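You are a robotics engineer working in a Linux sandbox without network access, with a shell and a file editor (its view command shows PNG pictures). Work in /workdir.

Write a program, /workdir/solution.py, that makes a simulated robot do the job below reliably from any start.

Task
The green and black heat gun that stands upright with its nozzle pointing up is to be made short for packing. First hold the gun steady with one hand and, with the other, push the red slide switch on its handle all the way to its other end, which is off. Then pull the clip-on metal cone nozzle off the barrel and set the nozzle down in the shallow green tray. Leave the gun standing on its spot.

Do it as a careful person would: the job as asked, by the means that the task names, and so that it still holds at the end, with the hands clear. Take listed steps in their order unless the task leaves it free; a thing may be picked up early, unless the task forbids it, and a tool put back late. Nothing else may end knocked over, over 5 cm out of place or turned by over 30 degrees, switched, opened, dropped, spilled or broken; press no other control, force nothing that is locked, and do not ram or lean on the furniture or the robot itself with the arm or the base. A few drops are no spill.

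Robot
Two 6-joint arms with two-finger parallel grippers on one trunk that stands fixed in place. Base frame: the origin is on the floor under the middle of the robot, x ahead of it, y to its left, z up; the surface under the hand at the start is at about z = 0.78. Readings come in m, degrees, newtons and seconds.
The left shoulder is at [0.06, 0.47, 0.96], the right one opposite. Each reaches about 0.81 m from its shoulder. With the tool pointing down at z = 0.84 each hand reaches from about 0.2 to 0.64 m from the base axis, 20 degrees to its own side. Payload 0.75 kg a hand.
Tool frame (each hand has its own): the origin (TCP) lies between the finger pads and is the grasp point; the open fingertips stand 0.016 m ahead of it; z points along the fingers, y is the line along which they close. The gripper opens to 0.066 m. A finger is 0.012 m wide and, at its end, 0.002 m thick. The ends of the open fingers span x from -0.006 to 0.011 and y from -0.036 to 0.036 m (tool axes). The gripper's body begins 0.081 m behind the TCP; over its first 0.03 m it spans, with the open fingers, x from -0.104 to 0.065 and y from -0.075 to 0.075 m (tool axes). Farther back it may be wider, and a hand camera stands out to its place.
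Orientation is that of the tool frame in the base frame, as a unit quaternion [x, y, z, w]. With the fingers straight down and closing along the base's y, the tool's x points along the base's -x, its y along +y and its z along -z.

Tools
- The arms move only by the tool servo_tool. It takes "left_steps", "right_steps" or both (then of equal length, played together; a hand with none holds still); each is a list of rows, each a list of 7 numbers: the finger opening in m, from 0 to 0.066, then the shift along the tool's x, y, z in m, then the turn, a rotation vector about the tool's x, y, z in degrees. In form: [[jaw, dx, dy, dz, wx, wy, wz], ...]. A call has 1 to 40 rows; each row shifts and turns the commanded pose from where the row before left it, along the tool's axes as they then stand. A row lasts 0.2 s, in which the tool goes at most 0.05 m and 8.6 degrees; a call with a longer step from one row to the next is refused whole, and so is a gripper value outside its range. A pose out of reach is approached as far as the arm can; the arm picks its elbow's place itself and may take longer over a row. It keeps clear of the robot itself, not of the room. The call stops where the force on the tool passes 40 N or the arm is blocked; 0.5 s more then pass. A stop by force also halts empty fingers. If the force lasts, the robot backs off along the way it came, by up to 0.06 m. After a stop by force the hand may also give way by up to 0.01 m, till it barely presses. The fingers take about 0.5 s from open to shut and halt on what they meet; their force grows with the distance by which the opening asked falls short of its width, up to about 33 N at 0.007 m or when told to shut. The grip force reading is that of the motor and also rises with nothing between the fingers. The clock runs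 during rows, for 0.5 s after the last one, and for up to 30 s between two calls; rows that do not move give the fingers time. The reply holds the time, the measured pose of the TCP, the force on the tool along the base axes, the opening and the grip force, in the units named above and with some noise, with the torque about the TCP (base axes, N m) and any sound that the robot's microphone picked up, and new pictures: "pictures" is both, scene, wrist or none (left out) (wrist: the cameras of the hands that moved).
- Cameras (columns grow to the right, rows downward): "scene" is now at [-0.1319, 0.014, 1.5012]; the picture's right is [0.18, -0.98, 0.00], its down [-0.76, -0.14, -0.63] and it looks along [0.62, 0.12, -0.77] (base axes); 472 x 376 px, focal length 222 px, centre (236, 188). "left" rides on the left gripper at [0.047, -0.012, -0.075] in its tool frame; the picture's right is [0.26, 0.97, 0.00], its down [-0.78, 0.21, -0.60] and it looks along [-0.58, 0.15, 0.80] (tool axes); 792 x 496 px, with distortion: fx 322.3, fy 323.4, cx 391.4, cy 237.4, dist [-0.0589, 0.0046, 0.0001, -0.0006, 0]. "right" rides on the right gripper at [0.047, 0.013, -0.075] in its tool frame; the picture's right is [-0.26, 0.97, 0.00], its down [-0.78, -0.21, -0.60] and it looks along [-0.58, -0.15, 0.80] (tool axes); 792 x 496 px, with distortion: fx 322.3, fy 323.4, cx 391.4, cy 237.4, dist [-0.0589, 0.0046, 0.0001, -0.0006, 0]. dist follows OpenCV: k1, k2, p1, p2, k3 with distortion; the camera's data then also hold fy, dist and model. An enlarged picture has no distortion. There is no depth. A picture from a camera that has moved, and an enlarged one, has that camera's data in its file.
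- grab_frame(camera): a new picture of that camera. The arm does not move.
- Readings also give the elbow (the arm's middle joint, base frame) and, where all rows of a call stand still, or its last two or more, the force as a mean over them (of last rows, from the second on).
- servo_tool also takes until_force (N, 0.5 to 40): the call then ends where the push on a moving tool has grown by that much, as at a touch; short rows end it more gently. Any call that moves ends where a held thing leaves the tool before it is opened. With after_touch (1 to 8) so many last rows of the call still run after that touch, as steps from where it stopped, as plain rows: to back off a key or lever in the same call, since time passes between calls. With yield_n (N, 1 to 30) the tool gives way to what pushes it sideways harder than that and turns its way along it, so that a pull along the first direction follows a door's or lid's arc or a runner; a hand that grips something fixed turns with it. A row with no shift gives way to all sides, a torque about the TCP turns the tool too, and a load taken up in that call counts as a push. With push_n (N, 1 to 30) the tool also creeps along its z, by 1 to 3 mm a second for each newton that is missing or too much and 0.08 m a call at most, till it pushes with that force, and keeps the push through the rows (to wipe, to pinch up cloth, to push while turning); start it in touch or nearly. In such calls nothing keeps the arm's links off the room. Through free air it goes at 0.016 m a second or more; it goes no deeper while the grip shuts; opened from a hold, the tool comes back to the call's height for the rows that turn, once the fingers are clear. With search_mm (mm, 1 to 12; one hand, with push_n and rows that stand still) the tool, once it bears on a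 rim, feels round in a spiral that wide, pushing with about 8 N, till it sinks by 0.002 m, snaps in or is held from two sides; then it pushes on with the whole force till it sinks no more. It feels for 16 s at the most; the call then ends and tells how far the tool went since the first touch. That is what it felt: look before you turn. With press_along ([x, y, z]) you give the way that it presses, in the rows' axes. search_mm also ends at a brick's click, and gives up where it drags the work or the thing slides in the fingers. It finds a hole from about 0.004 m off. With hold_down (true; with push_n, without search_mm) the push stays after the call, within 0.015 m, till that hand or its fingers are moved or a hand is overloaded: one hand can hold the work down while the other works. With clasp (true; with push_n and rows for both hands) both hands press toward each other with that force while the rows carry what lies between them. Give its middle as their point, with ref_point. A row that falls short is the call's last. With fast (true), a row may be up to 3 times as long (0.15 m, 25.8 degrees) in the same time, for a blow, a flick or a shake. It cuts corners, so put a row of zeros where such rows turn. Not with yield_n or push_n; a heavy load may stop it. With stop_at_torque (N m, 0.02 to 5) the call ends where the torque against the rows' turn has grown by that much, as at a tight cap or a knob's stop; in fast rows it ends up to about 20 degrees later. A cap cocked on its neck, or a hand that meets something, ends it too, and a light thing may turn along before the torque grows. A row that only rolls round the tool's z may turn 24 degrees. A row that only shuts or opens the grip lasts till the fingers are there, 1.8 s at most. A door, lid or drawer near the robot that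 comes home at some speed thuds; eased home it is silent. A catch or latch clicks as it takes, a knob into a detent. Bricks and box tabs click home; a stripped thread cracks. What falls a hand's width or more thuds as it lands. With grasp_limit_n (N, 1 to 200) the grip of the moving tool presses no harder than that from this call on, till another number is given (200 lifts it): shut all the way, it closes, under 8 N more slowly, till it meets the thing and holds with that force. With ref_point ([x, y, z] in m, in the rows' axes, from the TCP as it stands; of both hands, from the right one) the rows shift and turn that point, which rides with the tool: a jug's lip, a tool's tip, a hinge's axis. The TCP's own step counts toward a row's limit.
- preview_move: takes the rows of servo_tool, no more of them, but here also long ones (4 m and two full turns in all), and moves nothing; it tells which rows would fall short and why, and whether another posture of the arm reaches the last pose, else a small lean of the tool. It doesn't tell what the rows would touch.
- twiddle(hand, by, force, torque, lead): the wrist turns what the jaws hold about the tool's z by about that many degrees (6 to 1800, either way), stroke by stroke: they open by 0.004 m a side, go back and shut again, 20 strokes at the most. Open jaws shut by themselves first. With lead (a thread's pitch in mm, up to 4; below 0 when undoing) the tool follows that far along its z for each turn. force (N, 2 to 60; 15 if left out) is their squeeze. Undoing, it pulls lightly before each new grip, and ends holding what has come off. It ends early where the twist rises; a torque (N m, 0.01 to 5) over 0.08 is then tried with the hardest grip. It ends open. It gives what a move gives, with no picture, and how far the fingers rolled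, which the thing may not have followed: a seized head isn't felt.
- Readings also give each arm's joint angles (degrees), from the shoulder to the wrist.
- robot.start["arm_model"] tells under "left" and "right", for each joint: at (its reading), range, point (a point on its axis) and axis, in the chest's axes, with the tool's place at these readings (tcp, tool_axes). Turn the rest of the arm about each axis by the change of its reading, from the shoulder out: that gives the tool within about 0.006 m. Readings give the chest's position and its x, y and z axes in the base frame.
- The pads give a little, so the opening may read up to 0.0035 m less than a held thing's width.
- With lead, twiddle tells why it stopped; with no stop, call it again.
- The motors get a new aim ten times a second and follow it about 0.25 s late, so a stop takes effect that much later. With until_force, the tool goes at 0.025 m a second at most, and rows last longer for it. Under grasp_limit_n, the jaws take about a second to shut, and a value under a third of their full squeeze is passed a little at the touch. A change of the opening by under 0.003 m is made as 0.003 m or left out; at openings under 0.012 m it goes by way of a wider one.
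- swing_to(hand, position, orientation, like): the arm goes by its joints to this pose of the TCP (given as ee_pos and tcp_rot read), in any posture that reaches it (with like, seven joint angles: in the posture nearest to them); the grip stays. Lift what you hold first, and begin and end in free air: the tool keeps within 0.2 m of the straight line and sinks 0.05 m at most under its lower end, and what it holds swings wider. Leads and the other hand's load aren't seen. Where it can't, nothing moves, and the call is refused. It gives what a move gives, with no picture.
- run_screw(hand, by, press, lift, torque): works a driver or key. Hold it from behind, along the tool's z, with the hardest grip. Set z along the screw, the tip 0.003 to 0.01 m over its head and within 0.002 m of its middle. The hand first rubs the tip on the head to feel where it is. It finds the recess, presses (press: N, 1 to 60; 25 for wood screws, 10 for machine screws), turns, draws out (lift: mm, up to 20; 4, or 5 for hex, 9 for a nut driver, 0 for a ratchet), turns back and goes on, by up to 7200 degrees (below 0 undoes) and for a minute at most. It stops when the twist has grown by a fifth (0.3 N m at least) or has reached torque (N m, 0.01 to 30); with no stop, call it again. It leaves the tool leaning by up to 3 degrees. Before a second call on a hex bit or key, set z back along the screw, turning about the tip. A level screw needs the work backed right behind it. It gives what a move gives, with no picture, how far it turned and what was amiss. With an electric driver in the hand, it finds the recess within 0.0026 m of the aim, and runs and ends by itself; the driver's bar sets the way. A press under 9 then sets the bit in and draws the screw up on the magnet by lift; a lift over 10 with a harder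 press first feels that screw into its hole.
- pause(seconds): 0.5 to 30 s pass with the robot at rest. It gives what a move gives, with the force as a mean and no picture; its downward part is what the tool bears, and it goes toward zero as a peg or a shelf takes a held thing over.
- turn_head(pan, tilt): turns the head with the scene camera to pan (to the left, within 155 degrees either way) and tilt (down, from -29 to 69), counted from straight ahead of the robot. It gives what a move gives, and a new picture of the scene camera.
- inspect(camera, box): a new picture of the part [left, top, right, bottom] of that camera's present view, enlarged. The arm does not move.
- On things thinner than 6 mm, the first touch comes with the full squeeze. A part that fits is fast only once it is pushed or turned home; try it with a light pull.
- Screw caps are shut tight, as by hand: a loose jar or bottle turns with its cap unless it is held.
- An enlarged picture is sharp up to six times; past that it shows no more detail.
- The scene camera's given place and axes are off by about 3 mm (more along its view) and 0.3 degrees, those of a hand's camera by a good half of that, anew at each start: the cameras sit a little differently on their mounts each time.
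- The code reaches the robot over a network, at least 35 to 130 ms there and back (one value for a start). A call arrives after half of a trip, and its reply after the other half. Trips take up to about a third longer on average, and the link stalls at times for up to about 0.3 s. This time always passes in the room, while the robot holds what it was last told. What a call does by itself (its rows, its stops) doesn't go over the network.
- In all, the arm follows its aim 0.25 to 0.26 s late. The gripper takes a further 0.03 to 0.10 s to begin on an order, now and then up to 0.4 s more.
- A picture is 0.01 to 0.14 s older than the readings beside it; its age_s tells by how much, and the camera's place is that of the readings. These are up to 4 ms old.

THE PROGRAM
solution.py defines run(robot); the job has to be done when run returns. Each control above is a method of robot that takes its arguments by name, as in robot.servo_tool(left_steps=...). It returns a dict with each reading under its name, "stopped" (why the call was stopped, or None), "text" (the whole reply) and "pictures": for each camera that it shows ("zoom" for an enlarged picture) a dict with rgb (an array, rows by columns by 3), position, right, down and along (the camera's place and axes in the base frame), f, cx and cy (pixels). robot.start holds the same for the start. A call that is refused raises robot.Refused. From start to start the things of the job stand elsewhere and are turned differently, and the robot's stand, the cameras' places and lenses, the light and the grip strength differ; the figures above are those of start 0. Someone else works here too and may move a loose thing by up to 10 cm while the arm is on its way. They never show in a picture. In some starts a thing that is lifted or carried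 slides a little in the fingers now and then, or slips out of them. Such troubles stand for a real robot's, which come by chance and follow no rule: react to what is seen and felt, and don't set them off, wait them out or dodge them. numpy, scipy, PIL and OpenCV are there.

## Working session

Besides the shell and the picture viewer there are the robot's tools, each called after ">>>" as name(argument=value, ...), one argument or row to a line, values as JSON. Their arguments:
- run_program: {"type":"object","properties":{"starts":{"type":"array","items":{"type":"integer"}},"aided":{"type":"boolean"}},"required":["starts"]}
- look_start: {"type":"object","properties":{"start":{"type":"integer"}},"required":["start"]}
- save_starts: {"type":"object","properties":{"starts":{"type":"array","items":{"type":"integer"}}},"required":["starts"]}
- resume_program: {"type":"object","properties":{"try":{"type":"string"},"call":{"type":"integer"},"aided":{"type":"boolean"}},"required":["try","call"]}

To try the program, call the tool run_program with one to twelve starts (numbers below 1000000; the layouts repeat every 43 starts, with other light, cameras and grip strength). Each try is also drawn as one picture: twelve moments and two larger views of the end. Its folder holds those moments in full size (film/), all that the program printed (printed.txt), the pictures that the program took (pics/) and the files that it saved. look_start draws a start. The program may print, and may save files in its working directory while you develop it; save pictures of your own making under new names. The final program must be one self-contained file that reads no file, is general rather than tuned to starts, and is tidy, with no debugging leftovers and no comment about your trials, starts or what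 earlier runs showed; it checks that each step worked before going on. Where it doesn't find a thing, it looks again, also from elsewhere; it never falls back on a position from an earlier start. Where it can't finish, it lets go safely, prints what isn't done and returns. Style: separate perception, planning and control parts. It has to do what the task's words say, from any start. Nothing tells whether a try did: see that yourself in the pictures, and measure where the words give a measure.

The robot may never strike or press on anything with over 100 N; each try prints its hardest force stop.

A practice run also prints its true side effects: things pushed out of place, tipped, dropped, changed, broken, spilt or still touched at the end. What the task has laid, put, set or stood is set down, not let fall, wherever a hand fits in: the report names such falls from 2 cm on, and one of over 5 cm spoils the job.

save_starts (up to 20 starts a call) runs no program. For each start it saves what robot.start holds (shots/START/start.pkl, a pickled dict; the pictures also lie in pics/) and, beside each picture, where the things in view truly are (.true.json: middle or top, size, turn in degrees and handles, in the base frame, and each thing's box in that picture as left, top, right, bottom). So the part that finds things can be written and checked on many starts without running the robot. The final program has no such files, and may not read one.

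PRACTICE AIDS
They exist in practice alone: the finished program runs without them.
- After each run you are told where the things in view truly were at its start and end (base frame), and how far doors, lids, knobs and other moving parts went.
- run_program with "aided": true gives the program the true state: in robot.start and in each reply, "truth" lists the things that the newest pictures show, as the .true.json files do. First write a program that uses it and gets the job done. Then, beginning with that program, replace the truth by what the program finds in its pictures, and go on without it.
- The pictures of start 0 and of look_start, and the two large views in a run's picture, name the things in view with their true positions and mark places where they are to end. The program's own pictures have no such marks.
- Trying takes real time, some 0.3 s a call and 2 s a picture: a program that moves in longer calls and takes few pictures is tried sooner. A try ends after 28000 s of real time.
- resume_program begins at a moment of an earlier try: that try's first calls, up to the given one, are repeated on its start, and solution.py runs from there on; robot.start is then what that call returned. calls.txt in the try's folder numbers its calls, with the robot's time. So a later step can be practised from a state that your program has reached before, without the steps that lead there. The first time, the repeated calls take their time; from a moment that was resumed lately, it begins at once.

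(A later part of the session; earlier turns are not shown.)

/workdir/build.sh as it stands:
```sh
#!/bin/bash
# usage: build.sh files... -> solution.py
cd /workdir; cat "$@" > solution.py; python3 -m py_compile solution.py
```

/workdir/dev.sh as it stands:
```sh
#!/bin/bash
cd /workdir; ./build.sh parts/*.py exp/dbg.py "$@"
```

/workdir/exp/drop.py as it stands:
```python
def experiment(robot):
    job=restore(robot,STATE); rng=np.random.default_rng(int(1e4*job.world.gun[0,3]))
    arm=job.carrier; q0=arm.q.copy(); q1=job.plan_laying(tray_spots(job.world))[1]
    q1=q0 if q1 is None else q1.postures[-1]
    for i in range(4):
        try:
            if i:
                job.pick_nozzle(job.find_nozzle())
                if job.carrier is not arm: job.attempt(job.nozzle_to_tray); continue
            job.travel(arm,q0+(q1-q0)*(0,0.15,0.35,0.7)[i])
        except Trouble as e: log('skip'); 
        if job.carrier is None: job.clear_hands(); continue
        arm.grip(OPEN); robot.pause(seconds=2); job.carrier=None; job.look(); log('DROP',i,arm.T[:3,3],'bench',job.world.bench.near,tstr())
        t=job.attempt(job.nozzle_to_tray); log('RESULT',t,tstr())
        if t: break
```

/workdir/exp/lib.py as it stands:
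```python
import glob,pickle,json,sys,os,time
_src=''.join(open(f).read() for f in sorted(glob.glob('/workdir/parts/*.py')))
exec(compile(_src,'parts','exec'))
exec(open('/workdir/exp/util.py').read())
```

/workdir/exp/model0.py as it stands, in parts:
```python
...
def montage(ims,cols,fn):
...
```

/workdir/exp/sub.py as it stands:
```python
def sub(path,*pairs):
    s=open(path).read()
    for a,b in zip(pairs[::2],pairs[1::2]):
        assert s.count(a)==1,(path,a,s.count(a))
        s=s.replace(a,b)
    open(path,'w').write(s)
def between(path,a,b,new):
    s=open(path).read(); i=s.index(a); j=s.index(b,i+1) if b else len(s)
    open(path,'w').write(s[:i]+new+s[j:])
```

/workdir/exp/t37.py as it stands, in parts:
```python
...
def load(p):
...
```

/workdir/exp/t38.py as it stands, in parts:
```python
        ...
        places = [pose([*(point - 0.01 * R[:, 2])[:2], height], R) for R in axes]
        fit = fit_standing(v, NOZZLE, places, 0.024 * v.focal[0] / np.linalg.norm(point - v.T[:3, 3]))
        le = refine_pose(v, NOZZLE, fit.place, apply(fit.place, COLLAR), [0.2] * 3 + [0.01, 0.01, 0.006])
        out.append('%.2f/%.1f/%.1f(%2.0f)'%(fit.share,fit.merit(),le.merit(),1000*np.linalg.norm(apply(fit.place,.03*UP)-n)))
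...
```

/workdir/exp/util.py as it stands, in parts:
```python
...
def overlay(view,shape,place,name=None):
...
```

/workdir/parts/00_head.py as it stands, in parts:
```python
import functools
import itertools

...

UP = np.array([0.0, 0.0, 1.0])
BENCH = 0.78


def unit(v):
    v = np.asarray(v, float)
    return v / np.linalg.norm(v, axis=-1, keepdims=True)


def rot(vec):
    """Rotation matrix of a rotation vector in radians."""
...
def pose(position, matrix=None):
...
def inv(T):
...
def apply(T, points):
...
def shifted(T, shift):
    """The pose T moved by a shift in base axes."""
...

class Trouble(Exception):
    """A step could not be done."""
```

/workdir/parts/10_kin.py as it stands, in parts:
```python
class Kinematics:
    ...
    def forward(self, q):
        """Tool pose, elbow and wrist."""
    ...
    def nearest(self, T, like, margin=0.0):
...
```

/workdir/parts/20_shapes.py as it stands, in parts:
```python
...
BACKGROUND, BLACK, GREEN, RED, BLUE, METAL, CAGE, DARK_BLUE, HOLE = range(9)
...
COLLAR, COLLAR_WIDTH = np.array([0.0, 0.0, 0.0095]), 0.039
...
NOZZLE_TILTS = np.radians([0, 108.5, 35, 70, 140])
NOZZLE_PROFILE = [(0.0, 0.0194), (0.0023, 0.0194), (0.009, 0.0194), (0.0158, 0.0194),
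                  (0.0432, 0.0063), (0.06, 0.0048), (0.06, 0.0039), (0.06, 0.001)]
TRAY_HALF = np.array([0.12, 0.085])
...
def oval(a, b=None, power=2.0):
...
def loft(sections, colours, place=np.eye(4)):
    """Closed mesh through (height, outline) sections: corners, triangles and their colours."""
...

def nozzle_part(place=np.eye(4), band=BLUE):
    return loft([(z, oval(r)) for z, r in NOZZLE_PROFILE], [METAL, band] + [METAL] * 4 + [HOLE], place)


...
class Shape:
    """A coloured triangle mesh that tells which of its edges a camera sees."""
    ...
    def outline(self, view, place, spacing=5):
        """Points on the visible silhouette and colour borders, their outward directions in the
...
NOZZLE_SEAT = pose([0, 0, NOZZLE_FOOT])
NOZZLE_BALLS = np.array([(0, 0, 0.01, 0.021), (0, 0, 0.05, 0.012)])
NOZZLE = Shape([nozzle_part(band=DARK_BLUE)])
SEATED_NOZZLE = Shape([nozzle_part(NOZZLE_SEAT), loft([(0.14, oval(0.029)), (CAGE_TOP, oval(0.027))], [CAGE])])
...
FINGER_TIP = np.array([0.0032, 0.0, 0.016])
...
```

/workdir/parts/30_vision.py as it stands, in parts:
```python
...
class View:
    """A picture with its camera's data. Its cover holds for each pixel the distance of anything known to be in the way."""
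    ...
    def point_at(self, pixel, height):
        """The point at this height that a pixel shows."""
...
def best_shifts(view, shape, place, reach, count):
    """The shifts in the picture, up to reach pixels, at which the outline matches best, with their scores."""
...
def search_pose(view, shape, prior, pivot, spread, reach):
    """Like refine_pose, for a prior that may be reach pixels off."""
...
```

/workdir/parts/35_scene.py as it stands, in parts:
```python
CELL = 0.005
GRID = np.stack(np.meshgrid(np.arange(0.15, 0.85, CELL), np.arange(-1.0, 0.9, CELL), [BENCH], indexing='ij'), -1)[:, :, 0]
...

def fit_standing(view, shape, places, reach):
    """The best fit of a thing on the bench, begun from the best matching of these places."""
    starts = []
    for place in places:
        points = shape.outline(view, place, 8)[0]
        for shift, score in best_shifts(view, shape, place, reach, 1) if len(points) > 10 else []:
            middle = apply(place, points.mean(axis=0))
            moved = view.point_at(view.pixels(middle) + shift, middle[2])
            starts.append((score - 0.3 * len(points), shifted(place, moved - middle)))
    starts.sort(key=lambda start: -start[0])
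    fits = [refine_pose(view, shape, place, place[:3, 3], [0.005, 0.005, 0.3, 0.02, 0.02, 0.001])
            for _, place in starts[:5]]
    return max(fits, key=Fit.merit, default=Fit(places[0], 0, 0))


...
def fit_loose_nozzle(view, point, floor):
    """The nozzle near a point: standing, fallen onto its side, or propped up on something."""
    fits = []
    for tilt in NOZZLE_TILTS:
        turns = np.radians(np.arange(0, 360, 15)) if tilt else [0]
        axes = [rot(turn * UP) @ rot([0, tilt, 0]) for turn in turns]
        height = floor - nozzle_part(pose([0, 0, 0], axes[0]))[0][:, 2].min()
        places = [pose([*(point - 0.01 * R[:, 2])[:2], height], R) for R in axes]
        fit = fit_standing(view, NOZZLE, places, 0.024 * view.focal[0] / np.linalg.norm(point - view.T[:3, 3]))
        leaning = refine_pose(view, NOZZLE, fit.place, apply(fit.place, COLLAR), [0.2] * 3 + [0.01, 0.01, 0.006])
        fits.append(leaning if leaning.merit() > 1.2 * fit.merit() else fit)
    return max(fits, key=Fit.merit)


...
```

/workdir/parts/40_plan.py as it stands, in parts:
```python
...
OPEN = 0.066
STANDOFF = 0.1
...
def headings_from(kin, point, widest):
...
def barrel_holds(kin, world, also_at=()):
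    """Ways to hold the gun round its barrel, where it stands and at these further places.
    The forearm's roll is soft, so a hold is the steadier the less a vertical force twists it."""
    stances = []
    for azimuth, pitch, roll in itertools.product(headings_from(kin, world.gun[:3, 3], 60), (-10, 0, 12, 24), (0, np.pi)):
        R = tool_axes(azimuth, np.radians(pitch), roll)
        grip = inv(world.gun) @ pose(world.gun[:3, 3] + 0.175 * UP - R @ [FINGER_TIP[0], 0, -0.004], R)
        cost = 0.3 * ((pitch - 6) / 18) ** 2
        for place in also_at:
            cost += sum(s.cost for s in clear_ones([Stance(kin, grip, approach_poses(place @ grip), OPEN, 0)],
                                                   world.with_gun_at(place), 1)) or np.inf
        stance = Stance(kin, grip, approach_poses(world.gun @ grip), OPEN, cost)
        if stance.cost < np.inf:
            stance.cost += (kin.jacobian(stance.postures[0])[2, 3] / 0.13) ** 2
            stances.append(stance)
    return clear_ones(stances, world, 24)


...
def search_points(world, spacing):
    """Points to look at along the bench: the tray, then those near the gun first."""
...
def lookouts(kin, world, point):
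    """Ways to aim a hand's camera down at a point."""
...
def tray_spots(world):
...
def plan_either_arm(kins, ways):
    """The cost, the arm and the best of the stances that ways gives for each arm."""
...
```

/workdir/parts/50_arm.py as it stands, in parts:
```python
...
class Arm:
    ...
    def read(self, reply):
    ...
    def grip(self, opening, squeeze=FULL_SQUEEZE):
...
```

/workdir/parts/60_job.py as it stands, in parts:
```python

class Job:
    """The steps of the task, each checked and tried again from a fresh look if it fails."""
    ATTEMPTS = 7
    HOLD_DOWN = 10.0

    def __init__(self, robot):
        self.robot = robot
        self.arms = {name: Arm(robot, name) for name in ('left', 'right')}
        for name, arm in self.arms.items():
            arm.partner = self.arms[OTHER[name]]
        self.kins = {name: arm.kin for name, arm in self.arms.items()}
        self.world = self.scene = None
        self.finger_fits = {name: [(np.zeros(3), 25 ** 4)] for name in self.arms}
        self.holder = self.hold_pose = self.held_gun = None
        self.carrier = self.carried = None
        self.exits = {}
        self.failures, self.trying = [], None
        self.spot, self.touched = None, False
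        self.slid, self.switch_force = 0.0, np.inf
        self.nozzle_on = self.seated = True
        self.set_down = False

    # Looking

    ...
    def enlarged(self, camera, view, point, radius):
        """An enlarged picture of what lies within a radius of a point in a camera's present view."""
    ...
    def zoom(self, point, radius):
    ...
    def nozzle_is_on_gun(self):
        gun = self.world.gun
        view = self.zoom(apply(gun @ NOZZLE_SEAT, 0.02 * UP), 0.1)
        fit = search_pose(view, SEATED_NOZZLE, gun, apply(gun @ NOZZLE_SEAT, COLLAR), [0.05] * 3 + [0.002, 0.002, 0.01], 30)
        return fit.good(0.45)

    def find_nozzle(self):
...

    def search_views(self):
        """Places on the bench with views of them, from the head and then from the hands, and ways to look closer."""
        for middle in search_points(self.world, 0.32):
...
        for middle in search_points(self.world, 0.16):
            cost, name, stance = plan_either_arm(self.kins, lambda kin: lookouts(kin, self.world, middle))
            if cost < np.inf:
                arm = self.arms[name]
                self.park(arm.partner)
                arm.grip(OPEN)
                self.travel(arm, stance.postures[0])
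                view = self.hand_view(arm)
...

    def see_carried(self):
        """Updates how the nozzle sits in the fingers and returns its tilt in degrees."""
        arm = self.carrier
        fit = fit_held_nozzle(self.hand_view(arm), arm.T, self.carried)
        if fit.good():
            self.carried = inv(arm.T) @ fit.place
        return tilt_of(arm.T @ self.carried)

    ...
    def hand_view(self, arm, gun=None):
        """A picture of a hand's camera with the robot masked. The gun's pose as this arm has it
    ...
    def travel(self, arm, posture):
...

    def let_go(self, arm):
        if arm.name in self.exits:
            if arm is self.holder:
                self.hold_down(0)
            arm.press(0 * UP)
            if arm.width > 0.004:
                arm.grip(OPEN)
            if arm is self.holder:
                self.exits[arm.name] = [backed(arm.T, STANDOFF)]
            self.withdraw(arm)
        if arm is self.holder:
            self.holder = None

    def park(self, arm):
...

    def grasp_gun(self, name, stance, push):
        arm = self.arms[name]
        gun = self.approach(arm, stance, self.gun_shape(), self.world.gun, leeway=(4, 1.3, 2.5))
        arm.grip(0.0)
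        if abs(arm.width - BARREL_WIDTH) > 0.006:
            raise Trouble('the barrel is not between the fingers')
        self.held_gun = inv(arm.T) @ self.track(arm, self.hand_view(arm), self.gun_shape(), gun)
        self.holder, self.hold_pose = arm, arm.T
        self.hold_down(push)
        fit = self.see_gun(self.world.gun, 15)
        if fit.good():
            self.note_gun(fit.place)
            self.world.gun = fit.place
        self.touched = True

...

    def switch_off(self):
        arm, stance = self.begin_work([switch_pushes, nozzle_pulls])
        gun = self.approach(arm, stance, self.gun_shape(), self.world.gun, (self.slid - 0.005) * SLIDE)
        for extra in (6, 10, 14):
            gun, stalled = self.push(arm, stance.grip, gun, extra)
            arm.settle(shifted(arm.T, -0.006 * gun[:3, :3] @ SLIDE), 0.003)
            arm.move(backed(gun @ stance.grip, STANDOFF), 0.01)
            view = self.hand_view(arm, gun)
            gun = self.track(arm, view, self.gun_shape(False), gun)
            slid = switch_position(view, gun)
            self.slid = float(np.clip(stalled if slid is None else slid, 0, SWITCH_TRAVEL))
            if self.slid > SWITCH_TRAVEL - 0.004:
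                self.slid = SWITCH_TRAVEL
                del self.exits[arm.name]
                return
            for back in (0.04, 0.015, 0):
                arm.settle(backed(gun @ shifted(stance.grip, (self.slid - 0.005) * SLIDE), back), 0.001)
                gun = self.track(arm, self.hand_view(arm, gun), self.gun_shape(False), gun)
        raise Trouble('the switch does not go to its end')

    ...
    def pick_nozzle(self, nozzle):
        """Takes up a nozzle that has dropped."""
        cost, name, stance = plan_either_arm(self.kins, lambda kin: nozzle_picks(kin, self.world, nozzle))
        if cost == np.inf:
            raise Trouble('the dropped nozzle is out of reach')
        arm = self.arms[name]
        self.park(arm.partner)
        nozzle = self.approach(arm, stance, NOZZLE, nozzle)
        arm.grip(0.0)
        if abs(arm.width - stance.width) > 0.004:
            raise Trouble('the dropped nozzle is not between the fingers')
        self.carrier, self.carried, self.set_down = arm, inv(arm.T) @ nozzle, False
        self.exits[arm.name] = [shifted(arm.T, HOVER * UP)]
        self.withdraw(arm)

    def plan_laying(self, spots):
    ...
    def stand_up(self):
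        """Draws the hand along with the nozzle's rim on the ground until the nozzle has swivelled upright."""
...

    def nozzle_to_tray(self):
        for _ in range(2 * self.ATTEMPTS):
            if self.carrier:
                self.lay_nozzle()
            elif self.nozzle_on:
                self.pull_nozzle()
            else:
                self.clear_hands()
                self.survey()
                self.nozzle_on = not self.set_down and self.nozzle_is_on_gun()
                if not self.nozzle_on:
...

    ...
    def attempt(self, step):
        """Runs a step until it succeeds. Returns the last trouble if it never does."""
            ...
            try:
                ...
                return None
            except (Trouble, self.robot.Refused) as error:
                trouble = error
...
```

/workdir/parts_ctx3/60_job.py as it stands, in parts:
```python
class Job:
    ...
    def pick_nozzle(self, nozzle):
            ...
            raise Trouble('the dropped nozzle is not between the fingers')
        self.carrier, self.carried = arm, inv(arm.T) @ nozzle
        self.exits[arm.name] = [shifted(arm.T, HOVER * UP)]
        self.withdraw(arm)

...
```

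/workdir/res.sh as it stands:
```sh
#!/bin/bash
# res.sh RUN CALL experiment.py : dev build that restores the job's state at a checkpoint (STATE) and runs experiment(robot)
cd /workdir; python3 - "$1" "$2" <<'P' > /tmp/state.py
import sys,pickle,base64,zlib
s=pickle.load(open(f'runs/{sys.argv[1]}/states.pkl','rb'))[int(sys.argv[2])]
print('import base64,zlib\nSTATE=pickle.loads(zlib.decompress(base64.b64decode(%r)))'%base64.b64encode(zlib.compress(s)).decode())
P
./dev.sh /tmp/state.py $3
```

```bash
cd /workdir && cat > exp/t39.py <<'E'
exec(open('exp/t37.py').read().split("def fit2")[0])
v=View(load('runs/042_start26/pics/450_zoom.png')); point=v.point_at(v.size/2,BENCH+.012); floor=BENCH+.004
tl=NOZZLE_TILTS[1]; ims=[]
axes = [rot(turn * UP) @ rot([0, tl, 0]) for turn in np.radians(np.arange(0, 360, 15))]
height = floor - nozzle_part(pose([0, 0, 0], axes[0]))[0][:, 2].min()
places = [pose([*(point - 0.01 * R[:, 2])[:2], height], R) for R in axes]
reach=0.024 * v.focal[0] / np.linalg.norm(point - v.T[:3, 3])
f=fit_standing(v,NOZZLE,places,reach); print(f.share,f.place[:3,2]); ims.append(overlay(v,NOZZLE,f.place))
for k,place in enumerate(places):
    f=fit_standing(v,NOZZLE,[place],reach); pts=NOZZLE.outline(v,place,8)[0]; s=best_shifts(v,NOZZLE,place,reach,1)[0]
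    if f.share>.3: print(15*k,len(pts),np.round(s[1]-.3*len(pts),1),s[0],'%.2f'%f.share,f.support,np.round(f.place[:3,2],2))
    if k==4: ims.append(overlay(v,NOZZLE,f.place))
montage([cv2.resize(i[100:300,150:400],None,fx=3,fy=3) for i in ims],2,'m1.png')
E
python3 exp/t39.py
```

```text
0.3592233009708738 [ 0.4858  0.8144 -0.3176]
60 64 19.0 [18 -9] 0.36 37 [ 0.49  0.81 -0.32]
```

View /workdir/m1.png

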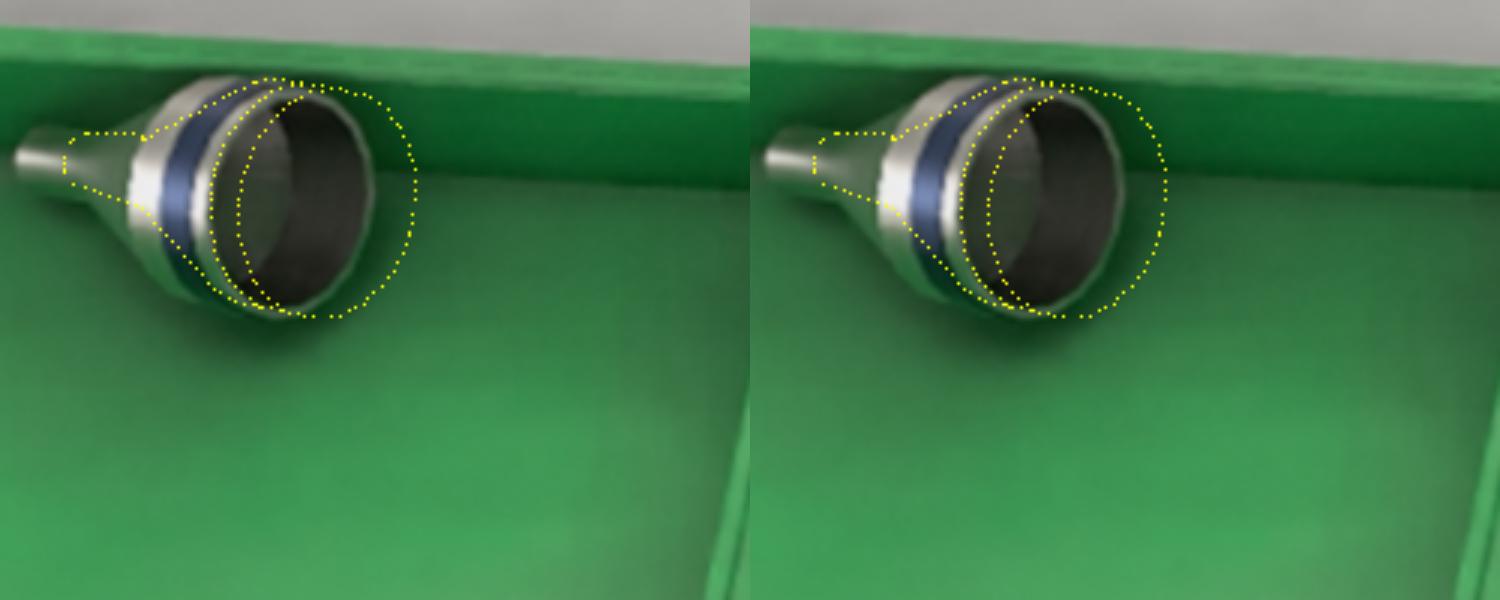

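```bash
cd /workdir && cat > /tmp/e.py <<'E'
exec(open('exp/sub.py').read())
sub('parts/20_shapes.py','''NOZZLE_PROFILE = [(0.0, 0.0194), (0.0023, 0.0194), (0.009, 0.0194), (0.0158, 0.0194),
''','''NOZZLE_PROFILE = [(0.0, 0.001), (0.0, 0.0177), (0.0, 0.0194), (0.0023, 0.0194), (0.009, 0.0194), (0.0158, 0.0194),
''','''def nozzle_part(place=np.eye(4), band=BLUE):
    return loft([(z, oval(r)) for z, r in NOZZLE_PROFILE], [METAL, band] + [METAL] * 4 + [HOLE], place)
''','''def nozzle_part(place=np.eye(4), band=BLUE, mouth=METAL):
    return loft([(z, oval(r)) for z, r in NOZZLE_PROFILE], [mouth, METAL, METAL, band] + [METAL] * 4 + [HOLE], place)
''','NOZZLE = Shape([nozzle_part(band=DARK_BLUE)])','NOZZLE = Shape([nozzle_part(band=DARK_BLUE, mouth=HOLE)])')
E
python3 /tmp/e.py; sed -i 's/^C=\[c for r in.*/C=list({c[0]:c for r in sys.argv[1:] for c in cases(r) if c[2]>5 or "042" in r}.values())/' exp/t38.py; python3 exp/t38.py 042_start26 043_start30 041_start11
```

```text
042_start26 151 109 0.21/1.0/1.0(19) 0.71/6.1/5.6( 8) 0.25/1.3/1.6(28) 0.27/1.4/1.5(22) 0.19/0.9/0.9(17)
042_start26 218 0 0.68/6.0/5.9( 6) 0.35/2.5/2.0(22) 0.33/2.0/1.9( 7) 0.32/2.0/1.8( 8) 0.37/2.7/2.1(12)
042_start26 220 0 0.73/6.7/6.8( 6) 0.28/1.7/1.8(21) 0.34/2.0/1.8(10) 0.32/2.1/1.6( 9) 0.39/2.9/2.8(12)
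042_start26 261 109 0.36/2.2/4.3(23) 0.70/6.9/6.1( 7) 0.56/4.4/3.7(40) 0.26/1.4/1.8(37) 0.44/3.4/2.7(30)
042_start26 320 0 0.69/6.1/6.4( 9) 0.31/2.0/2.5(24) 0.35/2.2/2.5(11) 0.34/2.3/1.3(11) 0.38/2.8/2.2(15)
042_start26 322 0 0.72/6.4/7.2( 9) 0.32/2.2/2.6(24) 0.34/2.1/3.0(14) 0.35/2.4/2.0(11) 0.35/2.5/2.5(15)
042_start26 360 109 0.17/0.8/0.9(22) 0.71/7.2/8.0( 8) 0.38/2.5/2.3(37) 0.40/2.8/3.0(24) 0.21/1.2/1.1(20)
042_start26 418 0 0.62/5.2/5.4( 8) 0.33/2.3/2.9(17) 0.29/1.7/2.4(10) 0.28/1.7/1.4( 9) 0.37/2.6/2.7(20)
042_start26 420 0 0.65/5.6/6.5( 8) 0.33/2.3/2.8(17) 0.33/2.0/2.6(13) 0.29/1.8/1.4( 6) 0.37/2.7/1.8(21)
042_start26 450 109 0.13/0.5/0.0(21) 0.33/2.3/1.8( 9) 0.35/2.2/3.6(38) 0.30/1.8/2.5(40) 0.39/2.8/2.4(38)
042_start26 467 109 0.00/0.0/0.4(18) 0.35/2.5/7.5( 6) 0.38/2.5/2.9(38) 0.27/1.5/1.6(38) 0.34/2.3/2.4(38)
042_start26 484 109 0.14/0.6/0.5(21) 0.31/2.1/6.5( 5) 0.37/2.4/2.7(38) 0.29/1.7/2.0(39) 0.36/2.5/1.9(38)
042_start26 501 109 0.10/0.3/0.0(18) 0.33/2.2/1.9(10) 0.36/2.3/3.3(37) 0.25/1.3/3.0(39) 0.34/2.0/1.3(38)
042_start26 518 109 0.00/0.0/0.0(18) 0.33/2.3/1.3( 9) 0.32/1.9/2.5(37) 0.28/1.6/1.8(40) 0.38/2.3/1.9(38)
042_start26 535 109 0.09/0.3/0.3(20) 0.32/2.2/4.9(10) 0.38/2.5/3.1(37) 0.28/1.5/1.3(36) 0.37/2.5/2.4(38)
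042_start26 539 109 0.00/0.0/0.0(18) 0.32/2.1/6.3( 5) 0.37/2.4/3.2(38) 0.33/2.0/2.1(41) 0.32/2.2/2.1(38)
042_start26 556 109 0.00/0.0/0.5(18) 0.38/2.8/6.9( 6) 0.32/1.9/2.4(38) 0.33/2.0/1.4(39) 0.36/2.4/1.7(40)
043_start30 157 109 0.21/1.0/2.5(30) 0.69/6.9/7.5( 5) 0.52/3.7/2.8(38) 0.37/2.5/3.1(51) 0.36/2.5/2.5(29)
041_start11 503 108 0.11/0.4/0.6(21) 0.75/7.2/6.4( 2) 0.32/2.1/1.5(28) 0.20/1.1/1.2(18) 0.52/4.6/4.8(14)
041_start11 550 108 0.12/0.5/0.9(37) 0.29/2.0/4.8(12) 0.12/0.5/0.7(47) 0.29/1.9/1.7(60) 0.19/1.1/1.3(20)
041_start11 626 109 0.00/0.0/0.0(27) 0.14/0.7/0.5(19) 0.11/0.5/0.3(22) 0.19/1.0/0.6(21) 0.11/0.5/0.3(20)
```

```bash
cd /workdir && cat > /tmp/e.py <<'E'
exec(open('exp/sub.py').read())
sub('parts/35_scene.py','def fit_standing(view, shape, places, reach):','def fit_standing(view, shape, places, reach, shifts=1):',
'best_shifts(view, shape, place, reach, 1)','best_shifts(view, shape, place, reach, shifts)','starts[:5]]','starts[:5 * shifts]]',
'np.linalg.norm(point - view.T[:3, 3]))\n        leaning','np.linalg.norm(point - view.T[:3, 3]), 3)\n        leaning')
sub('exp/t38.py','v.T[:3, 3]))\n','v.T[:3, 3]),3)\n')
E
python3 /tmp/e.py; time python3 exp/t38.py 042_start26 043_start30 041_start11
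```

```text
042_start26 151 109 0.21/1.0/1.0(19) 0.71/6.1/5.6( 8) 0.25/1.3/1.6(28) 0.27/1.5/2.3(21) 0.19/1.0/1.0(20)
042_start26 218 0 0.68/6.0/5.9( 6) 0.35/2.5/2.0(22) 0.44/2.9/1.8(13) 0.32/2.0/1.8( 8) 0.37/2.7/2.1(12)
042_start26 220 0 0.73/6.7/6.8( 6) 0.28/1.7/1.8(21) 0.40/2.5/1.8( 9) 0.32/2.1/1.6( 9) 0.39/2.9/2.8(12)
042_start26 261 109 0.36/2.2/4.3(23) 0.70/6.9/6.1( 7) 0.59/4.7/4.3(40) 0.50/3.7/2.6(52) 0.44/3.4/2.7(30)
042_start26 320 0 0.69/6.1/6.4( 9) 0.31/2.0/2.5(24) 0.39/2.4/1.5(14) 0.34/2.3/1.3(11) 0.38/2.8/2.2(15)
042_start26 322 0 0.72/6.4/7.2( 9) 0.32/2.2/2.6(24) 0.38/2.5/3.9(22) 0.35/2.4/2.0(11) 0.38/2.8/1.5(11)
042_start26 360 109 0.26/1.4/0.7(17) 0.71/7.2/8.0( 8) 0.38/2.5/2.3(37) 0.40/2.8/3.0(24) 0.22/1.3/0.9(17)
042_start26 418 0 0.62/5.2/5.4( 8) 0.33/2.3/2.9(17) 0.45/3.3/3.9(28) 0.30/1.8/2.0(33) 0.37/2.6/2.7(20)
042_start26 420 0 0.65/5.6/6.5( 8) 0.33/2.3/2.8(17) 0.47/3.4/4.0(28) 0.31/1.8/2.2(34) 0.37/2.7/1.8(21)
042_start26 450 109 0.30/1.7/2.5(21) 0.74/7.6/7.7( 8) 0.43/3.0/4.0(38) 0.31/1.8/2.7(41) 0.39/2.8/2.4(38)
042_start26 467 109 0.27/1.5/2.8(27) 0.75/7.7/7.8( 8) 0.38/2.5/2.5(38) 0.38/2.5/2.8(41) 0.43/2.9/3.8(32)
042_start26 484 109 0.29/1.7/3.2(21) 0.69/6.8/8.7( 7) 0.37/2.4/2.7(38) 0.35/2.2/2.6(41) 0.36/2.5/1.9(38)
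042_start26 501 109 0.28/1.6/2.8(21) 0.73/7.5/8.0( 8) 0.39/2.6/3.2(37) 0.35/2.2/1.9(40) 0.31/2.1/4.1(38)
042_start26 518 109 0.29/1.7/3.1(21) 0.71/7.1/8.6( 7) 0.36/2.3/3.5(38) 0.34/2.1/3.0(41) 0.34/2.3/2.9(32)
042_start26 535 109 0.32/2.0/2.5(21) 0.67/6.6/7.9( 7) 0.39/2.6/3.8(38) 0.37/2.4/2.2(39) 0.37/2.5/2.4(38)
042_start26 539 109 0.28/1.6/2.9(21) 0.76/8.0/8.4( 7) 0.38/2.5/3.4(38) 0.35/2.2/3.1(40) 0.33/2.3/4.2(40)
042_start26 556 109 0.28/1.6/3.0(21) 0.73/7.4/8.4( 8) 0.33/2.0/2.5(38) 0.34/2.1/3.0(40) 0.36/2.6/3.1(36)
043_start30 157 109 0.21/1.0/2.5(30) 0.69/6.9/7.5( 5) 0.52/3.7/2.8(38) 0.40/2.8/2.7(51) 0.37/2.5/3.1(29)
041_start11 503 108 0.17/0.8/0.9(18) 0.77/7.5/7.0( 2) 0.34/2.2/1.6(22) 0.31/1.9/1.0(19) 0.52/4.6/4.8(14)
041_start11 550 108 0.12/0.5/0.9(37) 0.37/3.0/6.0(12) 0.16/0.8/1.8(61) 0.29/1.9/1.7(60) 0.19/1.1/1.3(20)
041_start11 626 109 0.00/0.0/0.0(27) 0.15/0.8/0.9(14) 0.11/0.5/0.3(22) 0.20/1.1/1.3(27) 0.12/0.6/0.6(15)
real	0m48.715s
user	0m46.305s
sys	0m2.568s
```

```bash
cd /workdir && cat > /tmp/e.py <<'E'
exec(open('exp/sub.py').read())
between('parts/60_job.py','    def search_views','    def see_carried','''    def search_views(self):
        """Places on the bench with views of them and ways to look closer. The head looks first and then
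        the hands, but a hand looks first where the nozzle has just been missed."""
        if self.missed is not None:
            yield from self.views_from_hands([self.missed])
        for middle in search_points(self.world, 0.32):
            yield middle, self.zoom(middle, 0.17), lambda point: self.zoom(point, 0.1)
        yield from self.views_from_hands(search_points(self.world, 0.16))

    def views_from_hands(self, middles):
        for middle in middles:
            cost, name, stance = plan_either_arm(self.kins, lambda kin: lookouts(kin, self.world, middle))
            if cost < np.inf:
                arm = self.arms[name]
                self.park(arm.partner)
                arm.grip(OPEN)
                self.travel(arm, stance.postures[0])
                view = self.hand_view(arm)
                yield middle, view, lambda point: View(self.enlarged(name, view, point, 0.1))

''')
sub('parts/60_job.py','''        """Takes up a nozzle that has dropped."""
''','''        """Takes up a nozzle that has dropped."""
        self.missed = nozzle[:3, 3] if self.missed is None else None
''','''        self.carrier, self.carried, self.set_down = arm, inv(arm.T) @ nozzle, False
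''','''        self.carrier, self.carried = arm, inv(arm.T) @ nozzle
        self.set_down, self.missed = False, None
''','''        self.set_down = False

''','''        self.set_down, self.missed = False, None

''')
sub('exp/drop.py','''                if job.carrier is not arm: job.attempt(job.nozzle_to_tray); continue
''','''                if job.carrier is not arm:
                    arm=job.carrier; q1=job.plan_laying(tray_spots(job.world))[1].postures[-1]
                    q0=arm.kin.nearest(shifted(arm.kin.forward(q1)[0],[rng.uniform(-.08,.03),rng.uniform(-.08,.08),.12]),q1)
''')
E
python3 /tmp/e.py; ./res.sh 038_start26 107 exp/drop.py
```

```text
(no output)
```

>>> resume_program(
  try="038_start26",
  call=107,
  aided=true,
)

```text
start 26: the program ran to its end; ended at 481 s after 375 calls; force stops 0; side effects: gun stand/cap was dropped, not set down; picture: runs/044_start26/film.png
truly, at the start (base frame, m): standing heat gun middle [0.446, -0.088, 0.906], turned -38.0 degrees; standing heat gun switch middle [0.439, -0.096, 0.868], slid to 0.016 (shut 0.0, open 0.016); clip-on cone nozzle middle [0.486, -0.037, 1.046], turned -38.0 degrees; passed tray top [0.406, 0.224, 0.784], turned 82.0 degrees; passed tray middle [0.406, 0.224, 0.795], turned 82.0 degrees
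truly, at the end (base frame, m): standing heat gun middle [0.446, -0.09, 0.906], turned -38.0 degrees; standing heat gun switch middle [0.449, -0.087, 0.874], slid to 0.0 (shut 0.0, open 0.016); clip-on cone nozzle middle [0.442, 0.227, 0.814], turned 129.0 degrees; passed tray top [0.418, 0.26, 0.784], turned 80.0 degrees; parts tray middle [0.39, -0.418, 0.84], turned 89.0 degrees
truly, parts that move: standing heat gun switch slides from 0 (shut) to 16 (open) mm: 16 at the start, 0 to 16 on the way, 0 at the end
```

```bash
cd /workdir && python3 rep.py 044 | sed 's/ongun:0\.[0-3][0-9]//g'; ./res.sh 038_start24 133 exp/drop.py
```

```text
044_start26 <103.7 thud> 
   DROP n[0.523, 0.08, 0.81] t0   PICK L1.5 t5/0 t2/9 T t9/2 =>  None n[0.412, 0.226, 0.814] t0 PICK L0.5 <208.8 thud> 
   DROP n[0.417, -0.004, 0.795] t109  PICK L9.2 t106/109 t36/34 T t3/0 =>  None n[0.409, 0.256, 0.814] t0 PICK L0.5 <313.8 thud> 
   DROP n[0.518, 0.075, 0.795] t109  PICK L5.2 t115/107 t37/34 T t2/3 =>  None n[0.416, 0.264, 0.814] t0 PICK L0.5 <405.4 thud> 
   DROP n[0.448, 0.33, 0.799] t108  PICK L1.8 t106/109 t25/21 T t28/24 t27/23 t27/23 t27/23 t27/23 t27/22 =>  None n[0.442, 0.227, 0.814] t0 end479.7
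```

>>> resume_program(
  try="038_start24",
  call=133,
  aided=true,
)

```text
start 24: the program ran to its end; ended at 1426 s after 694 calls; force stops 0; side effects: gun stand/cap tipped; gun stand/cap on the floor; gun stand/cap was dropped, not set down; picture: runs/045_start24/film.png
truly, at the start (base frame, m): standing heat gun middle [0.428, -0.108, 0.906], turned -2.0 degrees; standing heat gun switch middle [0.427, -0.119, 0.868], slid to 0.016 (shut 0.0, open 0.016); clip-on cone nozzle middle [0.43, -0.043, 1.046], turned -2.0 degrees; passed tray top [0.422, 0.212, 0.784], turned -160.0 degrees; passed tray middle [0.422, 0.212, 0.795], turned -160.0 degrees
truly, at the end (base frame, m): standing heat gun middle [0.433, -0.106, 0.906], turned -2.0 degrees; standing heat gun switch middle [0.433, -0.102, 0.874], slid to 0.0 (shut 0.0, open 0.016); passed tray top [0.429, 0.203, 0.784], turned -160.0 degrees; parts tray middle [0.44, -0.42, 0.84], turned 89.0 degrees
truly, parts that move: standing heat gun switch slides from 0 (shut) to 16 (open) mm: 16 at the start, -0 to 16 on the way, 0 at the end
trouble: the nozzle is not in sight
trouble: the nozzle is not in sight
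trouble: the nozzle is not in sight
trouble: the nozzle is not in sight
trouble: the nozzle is not in sight
trouble: the nozzle is not in sight
trouble: the nozzle is not in sight
```

```bash
cd /workdir && python3 rep.py 045 | sed 's/ongun:0\.[0-3][0-9]//g'; ./res.sh 038_start31 140 exp/drop.py
```

```text
045_start24 <140.0 thud> 
   DROP n[0.308, -0.044, 0.795] t109   PICK L5.0 t109/108 t40/40 T t39/40 t6/3 =>  None n[0.45, 0.243, 0.814] t0 PICK L0.6 <246.9 thud> 
   DROP n[0.453, 0.085, 0.795] t109  PICK L2.1 t109/109 t26/25 T t9/7 =>  None n[0.462, 0.232, 0.814] t0 PICK L0.5 <331.6 thud, thud> 
   DROP n[0.204, 0.194, 0.015] t109  [476.6 the nozzle is not in sight]  [630.7 the nozzle is not in sight]  [787.9 the nozzle is not in sight]  [941.9 the nozzle is not in sight]  [1096.5 the nozzle is not in sight]  [1256.0 the nozzle is not in sight]  [1418.2 the nozzle is not in sight] =>  the nozzle is not in sight n[0.204, 0.194, 0.015] t109 end1418.2
```

>>> resume_program(
  try="038_start31",
  call=140,
  aided=true,
)

```text
start 31: the program ran to its end; ended at 591 s after 406 calls; force stops 0; side effects: gun stand/cap was dropped, not set down; picture: runs/046_start31/film.png
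truly, at the start (base frame, m): standing heat gun middle [0.305, -0.357, 0.906], turned 37.0 degrees; standing heat gun switch middle [0.311, -0.366, 0.868], slid to 0.016 (shut 0.0, open 0.016); clip-on cone nozzle middle [0.266, -0.305, 1.046], turned 37.0 degrees; passed tray top [0.408, -0.096, 0.784], turned 92.0 degrees
truly, at the end (base frame, m): standing heat gun middle [0.296, -0.26, 0.906], turned 29.0 degrees; clip-on cone nozzle middle [0.384, -0.059, 0.814], turned -23.0 degrees; passed tray top [0.402, -0.096, 0.784], turned 92.0 degrees
truly, parts that move: standing heat gun switch slides from 0 (shut) to 16 (open) mm: 16 at the start, -0 to 16 on the way, 0 at the end
```

```bash
cd /workdir && python3 rep.py 046 | sed 's/ongun:0\.[0-3][0-9]//g'
```

```text
046_start31 <147.5 thud, thud> 
   DROP n[0.332, -0.548, 0.795] t109   PICK R23.7 t101/110 t94/98 T t105/98 t93/90 t96/90 t95/90 t95/90 t95/90 PICK L3.5 t109/108 t35/36 T t34/34 t9/9 =>  None n[0.375, -0.052, 0.814] t0 PICK R1.2 <331.3 thud, thud> 
   DROP n[0.466, -0.333, 0.795] t109  PICK R3.3 t111/108 t26/21 T t20/16 =>  None n[0.393, -0.057, 0.814] t0 PICK R1.2 <434.6 thud> 
   DROP n[0.503, -0.232, 0.795] t109  PICK R5.6 t109/107 t40/37 T t38/34 t10/5 =>  None n[0.388, -0.054, 0.814] t0 PICK R1.2 <532.9 thud> 
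   DROP n[0.418, -0.131, 0.799] t109  PICK R8.2 t109/108 t55/53 T t54/53 t18/13 =>  None n[0.384, -0.059, 0.814] t0 end588.9
```

```bash
cd /workdir && cat > /tmp/e.py <<'E'
exec(open('exp/sub.py').read())
between('parts/60_job.py','    def stand_up','            arm.grip(0.0, 6)','''    def stand_up(self):
        """Draws the hand along with the nozzle's rim on the ground until the nozzle has swivelled upright,
        or swivels no more and leans so little that it rights itself."""
        arm, tilt = self.carrier, np.inf
        for _ in range(5):
            before, tilt = tilt, self.see_carried()
            if tilt < 24 or before - 2 < tilt < 33:
                return
''')
E
python3 /tmp/e.py && ./build.sh parts/*.py && cat > exp/lint.py <<'E'
import ast,collections,re
src=open('/workdir/solution.py').read(); tree=ast.parse(src)
uses=collections.Counter()
for n in ast.walk(tree):
    if isinstance(n,ast.Name) and isinstance(n.ctx,ast.Load): uses[n.id]+=1
    if isinstance(n,ast.Attribute) and isinstance(n.ctx,ast.Load): uses[n.attr]+=1
for n in ast.walk(tree):
    if isinstance(n,(ast.FunctionDef,ast.ClassDef)) and not uses[n.name] and not n.name.startswith('__'): print('unused def',n.name)
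    if isinstance(n,ast.Attribute) and isinstance(n.ctx,ast.Store) and not uses[n.attr]: print('unused attr',n.attr)
    if isinstance(n,ast.Name) and isinstance(n.ctx,ast.Store) and not uses[n.id] and n.id!='_': print('unused name',n.id,n.lineno)
    if isinstance(n,(ast.Import,ast.ImportFrom)):
        for a in n.names:
            if not uses[a.asname or a.name]: print('unused import',a.name)
    if isinstance(n,ast.FunctionDef):
        loads={m.id for m in ast.walk(n) if isinstance(m,ast.Name) and isinstance(m.ctx,ast.Load)}
        for m in ast.walk(n):
            if isinstance(m,ast.Name) and isinstance(m.ctx,ast.Store) and m.id not in loads and m.id!='_': print('unused local',n.name,m.id)
        for a in n.args.args:
            if a.arg not in loads and a.arg!='self': print('unused arg',n.name,a.arg)
import builtins
defined=set(dir(builtins))|{n.name for n in ast.walk(tree) if isinstance(n,(ast.FunctionDef,ast.ClassDef))}|{n.id for n in ast.walk(tree) if isinstance(n,ast.Name) and isinstance(n.ctx,ast.Store)}|{a.arg for a in ast.walk(tree) if isinstance(a,ast.arg)}|{(a.asname or a.name) for n in ast.walk(tree) if isinstance(n,(ast.Import,ast.ImportFrom)) for a in n.names}|{n.name for n in ast.walk(tree) if isinstance(n,ast.ExceptHandler)}
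for n in ast.walk(tree):
    if isinstance(n,ast.Name) and n.id not in defined: print('undefined',n.id,n.lineno)
for i,l in enumerate(src.split('\n'),1):
    if len(l)>120: print(i,len(l),l.strip()[:150])
print(len(src.split('\n')),'lines; functions without docstring:',[n.name for n in ast.walk(tree) if isinstance(n,ast.FunctionDef) and not ast.get_docstring(n) and n.end_lineno-n.lineno>8])
E
python3 exp/lint.py
```

```text
377 128 sections = [(z, np.array([[low, -0.001], [high, -0.001], [high, thick - 0.001], [low, thick - 0.001]]) - [FINGER_TIP[0], 0])
404 123 """A picture with its camera's data. Its cover holds for each pixel the distance of anything known to be in the way."""
461 127 self.cover = np.minimum(self.cover, cv2.resize(np.float32(depth), self.size.tolist(), interpolation=cv2.INTER_NEAREST))
610 122 GRID = np.stack(np.meshgrid(np.arange(0.15, 0.85, CELL), np.arange(-1.0, 0.9, CELL), [BENCH], indexing='ij'), -1)[:, :, 0]
729 124 near_by = (GRID[..., 0] > bench.near - 0.02) & (GRID[..., 0] < bench.far + 0.1) & (np.abs(GRID - middle)[..., 1] < 0.19)
764 129 fit = refine_pose(view, fingertip_shape(opening), np.eye(4), FINGER_TIP, [0.002] * 3 + [0.0025] * 3, None, (16, 12, 8, 5, 3))
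895 122 for azimuth, pitch, roll in itertools.product(headings_from(kin, world.gun[:3, 3], 60), (-10, 0, 12, 24), (0, np.pi)):
1063 121 return min(((hold.cost + costs[0] + np.minimum(costs, anew)[1:].sum(), name, hold) for name, hold, costs in options),
1164 123 if np.abs(path - np.linspace(path[0], path[-1], 9)).max() < 0.09 and path[:, 2].min() > path[[0, -1], 2].min() - 0.025:
1408 124 fit = search_pose(view, SEATED_NOZZLE, gun, apply(gun @ NOZZLE_SEAT, COLLAR), [0.05] * 3 + [0.002, 0.002, 0.01], 30)
1498 136 for back, tolerance in ((STANDOFF, 0.004), (0.06, 0.003), (0.035, 0.0015), (0.018, 0.0015), (0, 0.001), (0, 0.001), (0, 0.001)):
1826 lines; functions without docstring: ['run', '__init__', '__init__', 'views_from_hands', 'let_go', 'grasp_gun', 'switch_off', 'nozzle_to_tray']
```

```bash
cd /workdir && cat > /tmp/e.py <<'E'
exec(open('exp/sub.py').read())
BAR='# '+'-'*94+'\n'
sub('parts/00_head.py','import functools\n','''"""Makes the standing heat gun short for packing.

One hand holds the gun down by its barrel while the other pushes the slide switch to off. Then the
nozzle is pulled off by its collar and stood in the green tray. If the gun stands where only one arm
can work on it, it is first stood nearer and afterwards put back on its spot.

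Things are found by fitting outlines of their known shapes to the pictures: roughly with the head's
camera, and then with the camera of the hand that approaches them, which also takes out that arm's
own error. Poses are 4 x 4 matrices in the base frame; lengths are in metres.
"""
import functools
''','''UP = np.array([0.0, 0.0, 1.0])
BENCH = 0.78


def unit''','''UP = np.array([0.0, 0.0, 1.0])
BENCH = 0.78


class Trouble(Exception):
    """A step could not be done."""


'''+BAR+'# Geometry and kinematics\n'+BAR+'''
def unit''')
s=open('parts/00_head.py').read(); i=s.rindex('\n\nclass Trouble'); open('parts/00_head.py','w').write(s[:i])
sub('parts/20_shapes.py','''    sections = [(z, np.array([[low, -0.001], [high, -0.001], [high, thick - 0.001], [low, thick - 0.001]]) - [FINGER_TIP[0], 0])
''','''    sections = [(z, np.array([[low, 0], [high, 0], [high, thick], [low, thick]]) - [FINGER_TIP[0], 0.001])
''')
sub('parts/30_vision.py','''    """A picture with its camera's data. Its cover holds for each pixel the distance of anything known to be in the way."""
''','''    """A picture with its camera's data. Its cover holds for each pixel the distance of anything
    known to be in the way."""
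''','''        self.cover = np.minimum(self.cover, cv2.resize(np.float32(depth), self.size.tolist(), interpolation=cv2.INTER_NEAREST))
''','''        depth = cv2.resize(np.float32(depth), self.size.tolist(), interpolation=cv2.INTER_NEAREST)
        self.cover = np.minimum(self.cover, depth)
''')
sub('parts/35_scene.py','''GRID = np.stack(np.meshgrid(np.arange(0.15, 0.85, CELL), np.arange(-1.0, 0.9, CELL), [BENCH], indexing='ij'), -1)[:, :, 0]
''','''GRID = np.array([[(x, y, BENCH) for y in np.arange(-1.0, 0.9, CELL)] for x in np.arange(0.15, 0.85, CELL)])
''','''    near_by = (GRID[..., 0] > bench.near - 0.02) & (GRID[..., 0] < bench.far + 0.1) & (np.abs(GRID - middle)[..., 1] < 0.19)
''','''    x, y = GRID[..., 0], GRID[..., 1]
    near_by = (x > bench.near - 0.02) & (x < bench.far + 0.1) & (np.abs(y - middle[1]) < 0.19)
''','''FINGER_TIP, [0.002] * 3 + [0.0025] * 3, None, (16, 12, 8, 5, 3))''','''FINGER_TIP, [0.002] * 3 + [0.0025] * 3,
                      reaches=(16, 12, 8, 5, 3))''')
sub('parts/40_plan.py','''    stances = []
    for azimuth, pitch, roll in itertools.product(headings_from(kin, world.gun[:3, 3], 60), (-10, 0, 12, 24), (0, np.pi)):
''','''    azimuths, stances = headings_from(kin, world.gun[:3, 3], 60), []
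    for azimuth, pitch, roll in itertools.product(azimuths, (-10, 0, 12, 24), (0, np.pi)):
''','''    return min(((hold.cost + costs[0] + np.minimum(costs, anew)[1:].sum(), name, hold) for name, hold, costs in options),
               key=lambda option: option[0])''','''    return min(((hold.cost + costs[0] + np.minimum(costs, anew)[1:].sum(), name, hold)
                for name, hold, costs in options), key=lambda option: option[0])''',
'''    if np.abs(path - np.linspace(path[0], path[-1], 9)).max() < 0.09 and path[:, 2].min() > path[[0, -1], 2].min() - 0.025:
''','''    stray, dip = np.abs(path - np.linspace(path[0], path[-1], 9)).max(), path[[0, -1], 2].min() - path[:, 2].min()
    if stray < 0.09 and dip < 0.025:
''')
sub('parts/60_job.py','''        gun = self.world.gun
        view = self.zoom(apply(gun @ NOZZLE_SEAT, 0.02 * UP), 0.1)
        fit = search_pose(view, SEATED_NOZZLE, gun, apply(gun @ NOZZLE_SEAT, COLLAR), [0.05] * 3 + [0.002, 0.002, 0.01], 30)
''','''        gun = self.world.gun
        collar = apply(gun @ NOZZLE_SEAT, COLLAR)
        view = self.zoom(collar + 0.01 * UP, 0.1)
        fit = search_pose(view, SEATED_NOZZLE, gun, collar, [0.05] * 3 + [0.002, 0.002, 0.01], 30)
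''','''        for back, tolerance in ((STANDOFF, 0.004), (0.06, 0.003), (0.035, 0.0015), (0.018, 0.0015), (0, 0.001), (0, 0.001), (0, 0.001)):
''','''        for back, tolerance in self.APPROACH:
''','''    HOLD_DOWN = 10.0
''','''    HOLD_DOWN = 10.0
    # Where an approach stops to look: the distance from the grip, and how closely that is kept.
    APPROACH = [(STANDOFF, 0.004), (0.06, 0.003), (0.035, 0.0015), (0.018, 0.0015)] + [(0, 0.001)] * 3
''','''

class Job:''','\n\n'+BAR+'# The task\n'+BAR+'''
class Job:''','except (Trouble, self.robot.Refused) as error','except (Trouble, self.robot.Refused, ValueError) as error',
'''    def let_go(self, arm):
''','''    def let_go(self, arm):
        """Ends a hand's close work: it stops pressing, opens if it holds something, and backs out."""
''','''    def grasp_gun(self, name, stance, push):
''','''    def grasp_gun(self, name, stance, push):
        """Grips the barrel and pushes the gun down onto the bench."""
''','''    def switch_off(self):
''','''    def switch_off(self):
        """Pushes the switch with the shut fingertips until the hand's camera shows it at its end."""
''','''    def nozzle_to_tray(self):
''','''    def nozzle_to_tray(self):
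        """Goes on from wherever the nozzle is until it has been set down and is seen standing in the tray."""
''','''        self.holder = self.hold_pose = self.held_gun = None
        self.carrier = self.carried = None
        self.exits = {}
        self.failures, self.trying = [], None
        self.spot, self.touched = None, False
        self.slid, self.switch_force = 0.0, np.inf
        self.nozzle_on = self.seated = True
        self.set_down, self.missed = False, None
''','''        # The arm that holds the gun, its pose, and the gun in its frame.
        self.holder = self.hold_pose = self.held_gun = None
        # The arm that carries the nozzle, and the nozzle in its frame.
        self.carrier = self.carried = None
        # For each hand in close work, the poses by which it backs out.
        self.exits = {}
        # Tool poses at which a step has failed, and the one being tried.
        self.failures, self.trying = [], None
        # Where the gun belongs, and whether it has been handled since it was last seen.
        self.spot, self.touched = None, False
        # How far the switch has slid, and the force at which it first clicked.
        self.slid, self.switch_force = 0.0, np.inf
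        # Whether the nozzle is on the gun, and whether it surely sits there as at first.
        self.nozzle_on = self.seated = True
        # Whether a hand has set the nozzle down, and where a hand has just failed to pick it up.
        self.set_down, self.missed = False, None
''')
E
python3 /tmp/e.py && ./build.sh parts/*.py && python3 exp/lint.py && python3 - <<'E'
import numpy as np, importlib.util
def load(d):
    import glob; g={}; exec(''.join(open(f).read() for f in sorted(glob.glob(d+'/*.py'))),g); return g
a,b=load('/workdir/parts'),load('/workdir/parts_ctx6a')
print(np.abs(a['GRID']-b['GRID']).max(), np.abs(a['fingertip_shape'](.066).corners-b['fingertip_shape'](.066).corners).max())
E
grep -n -B3 -A3 "^class Kinematics" solution.py; cp -r parts parts_ctx6b; ./dev.sh
```

```text
1864 lines; functions without docstring: ['run', '__init__', '__init__', 'views_from_hands']
0.0 0.0
105-    return [pose(start[:3, 3] + shift * t, start[:3, :3] @ rot(turn * t)) for t in np.arange(1, count + 1) / count]
106-
107-
108:class Kinematics:
109-    """One arm: waist, shoulder, elbow and a spherical wrist. Angles are in radians."""
110-    UPPER, FORE, HAND = np.array([0.0596, 0.3]), 0.3, 0.1997
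111-
```

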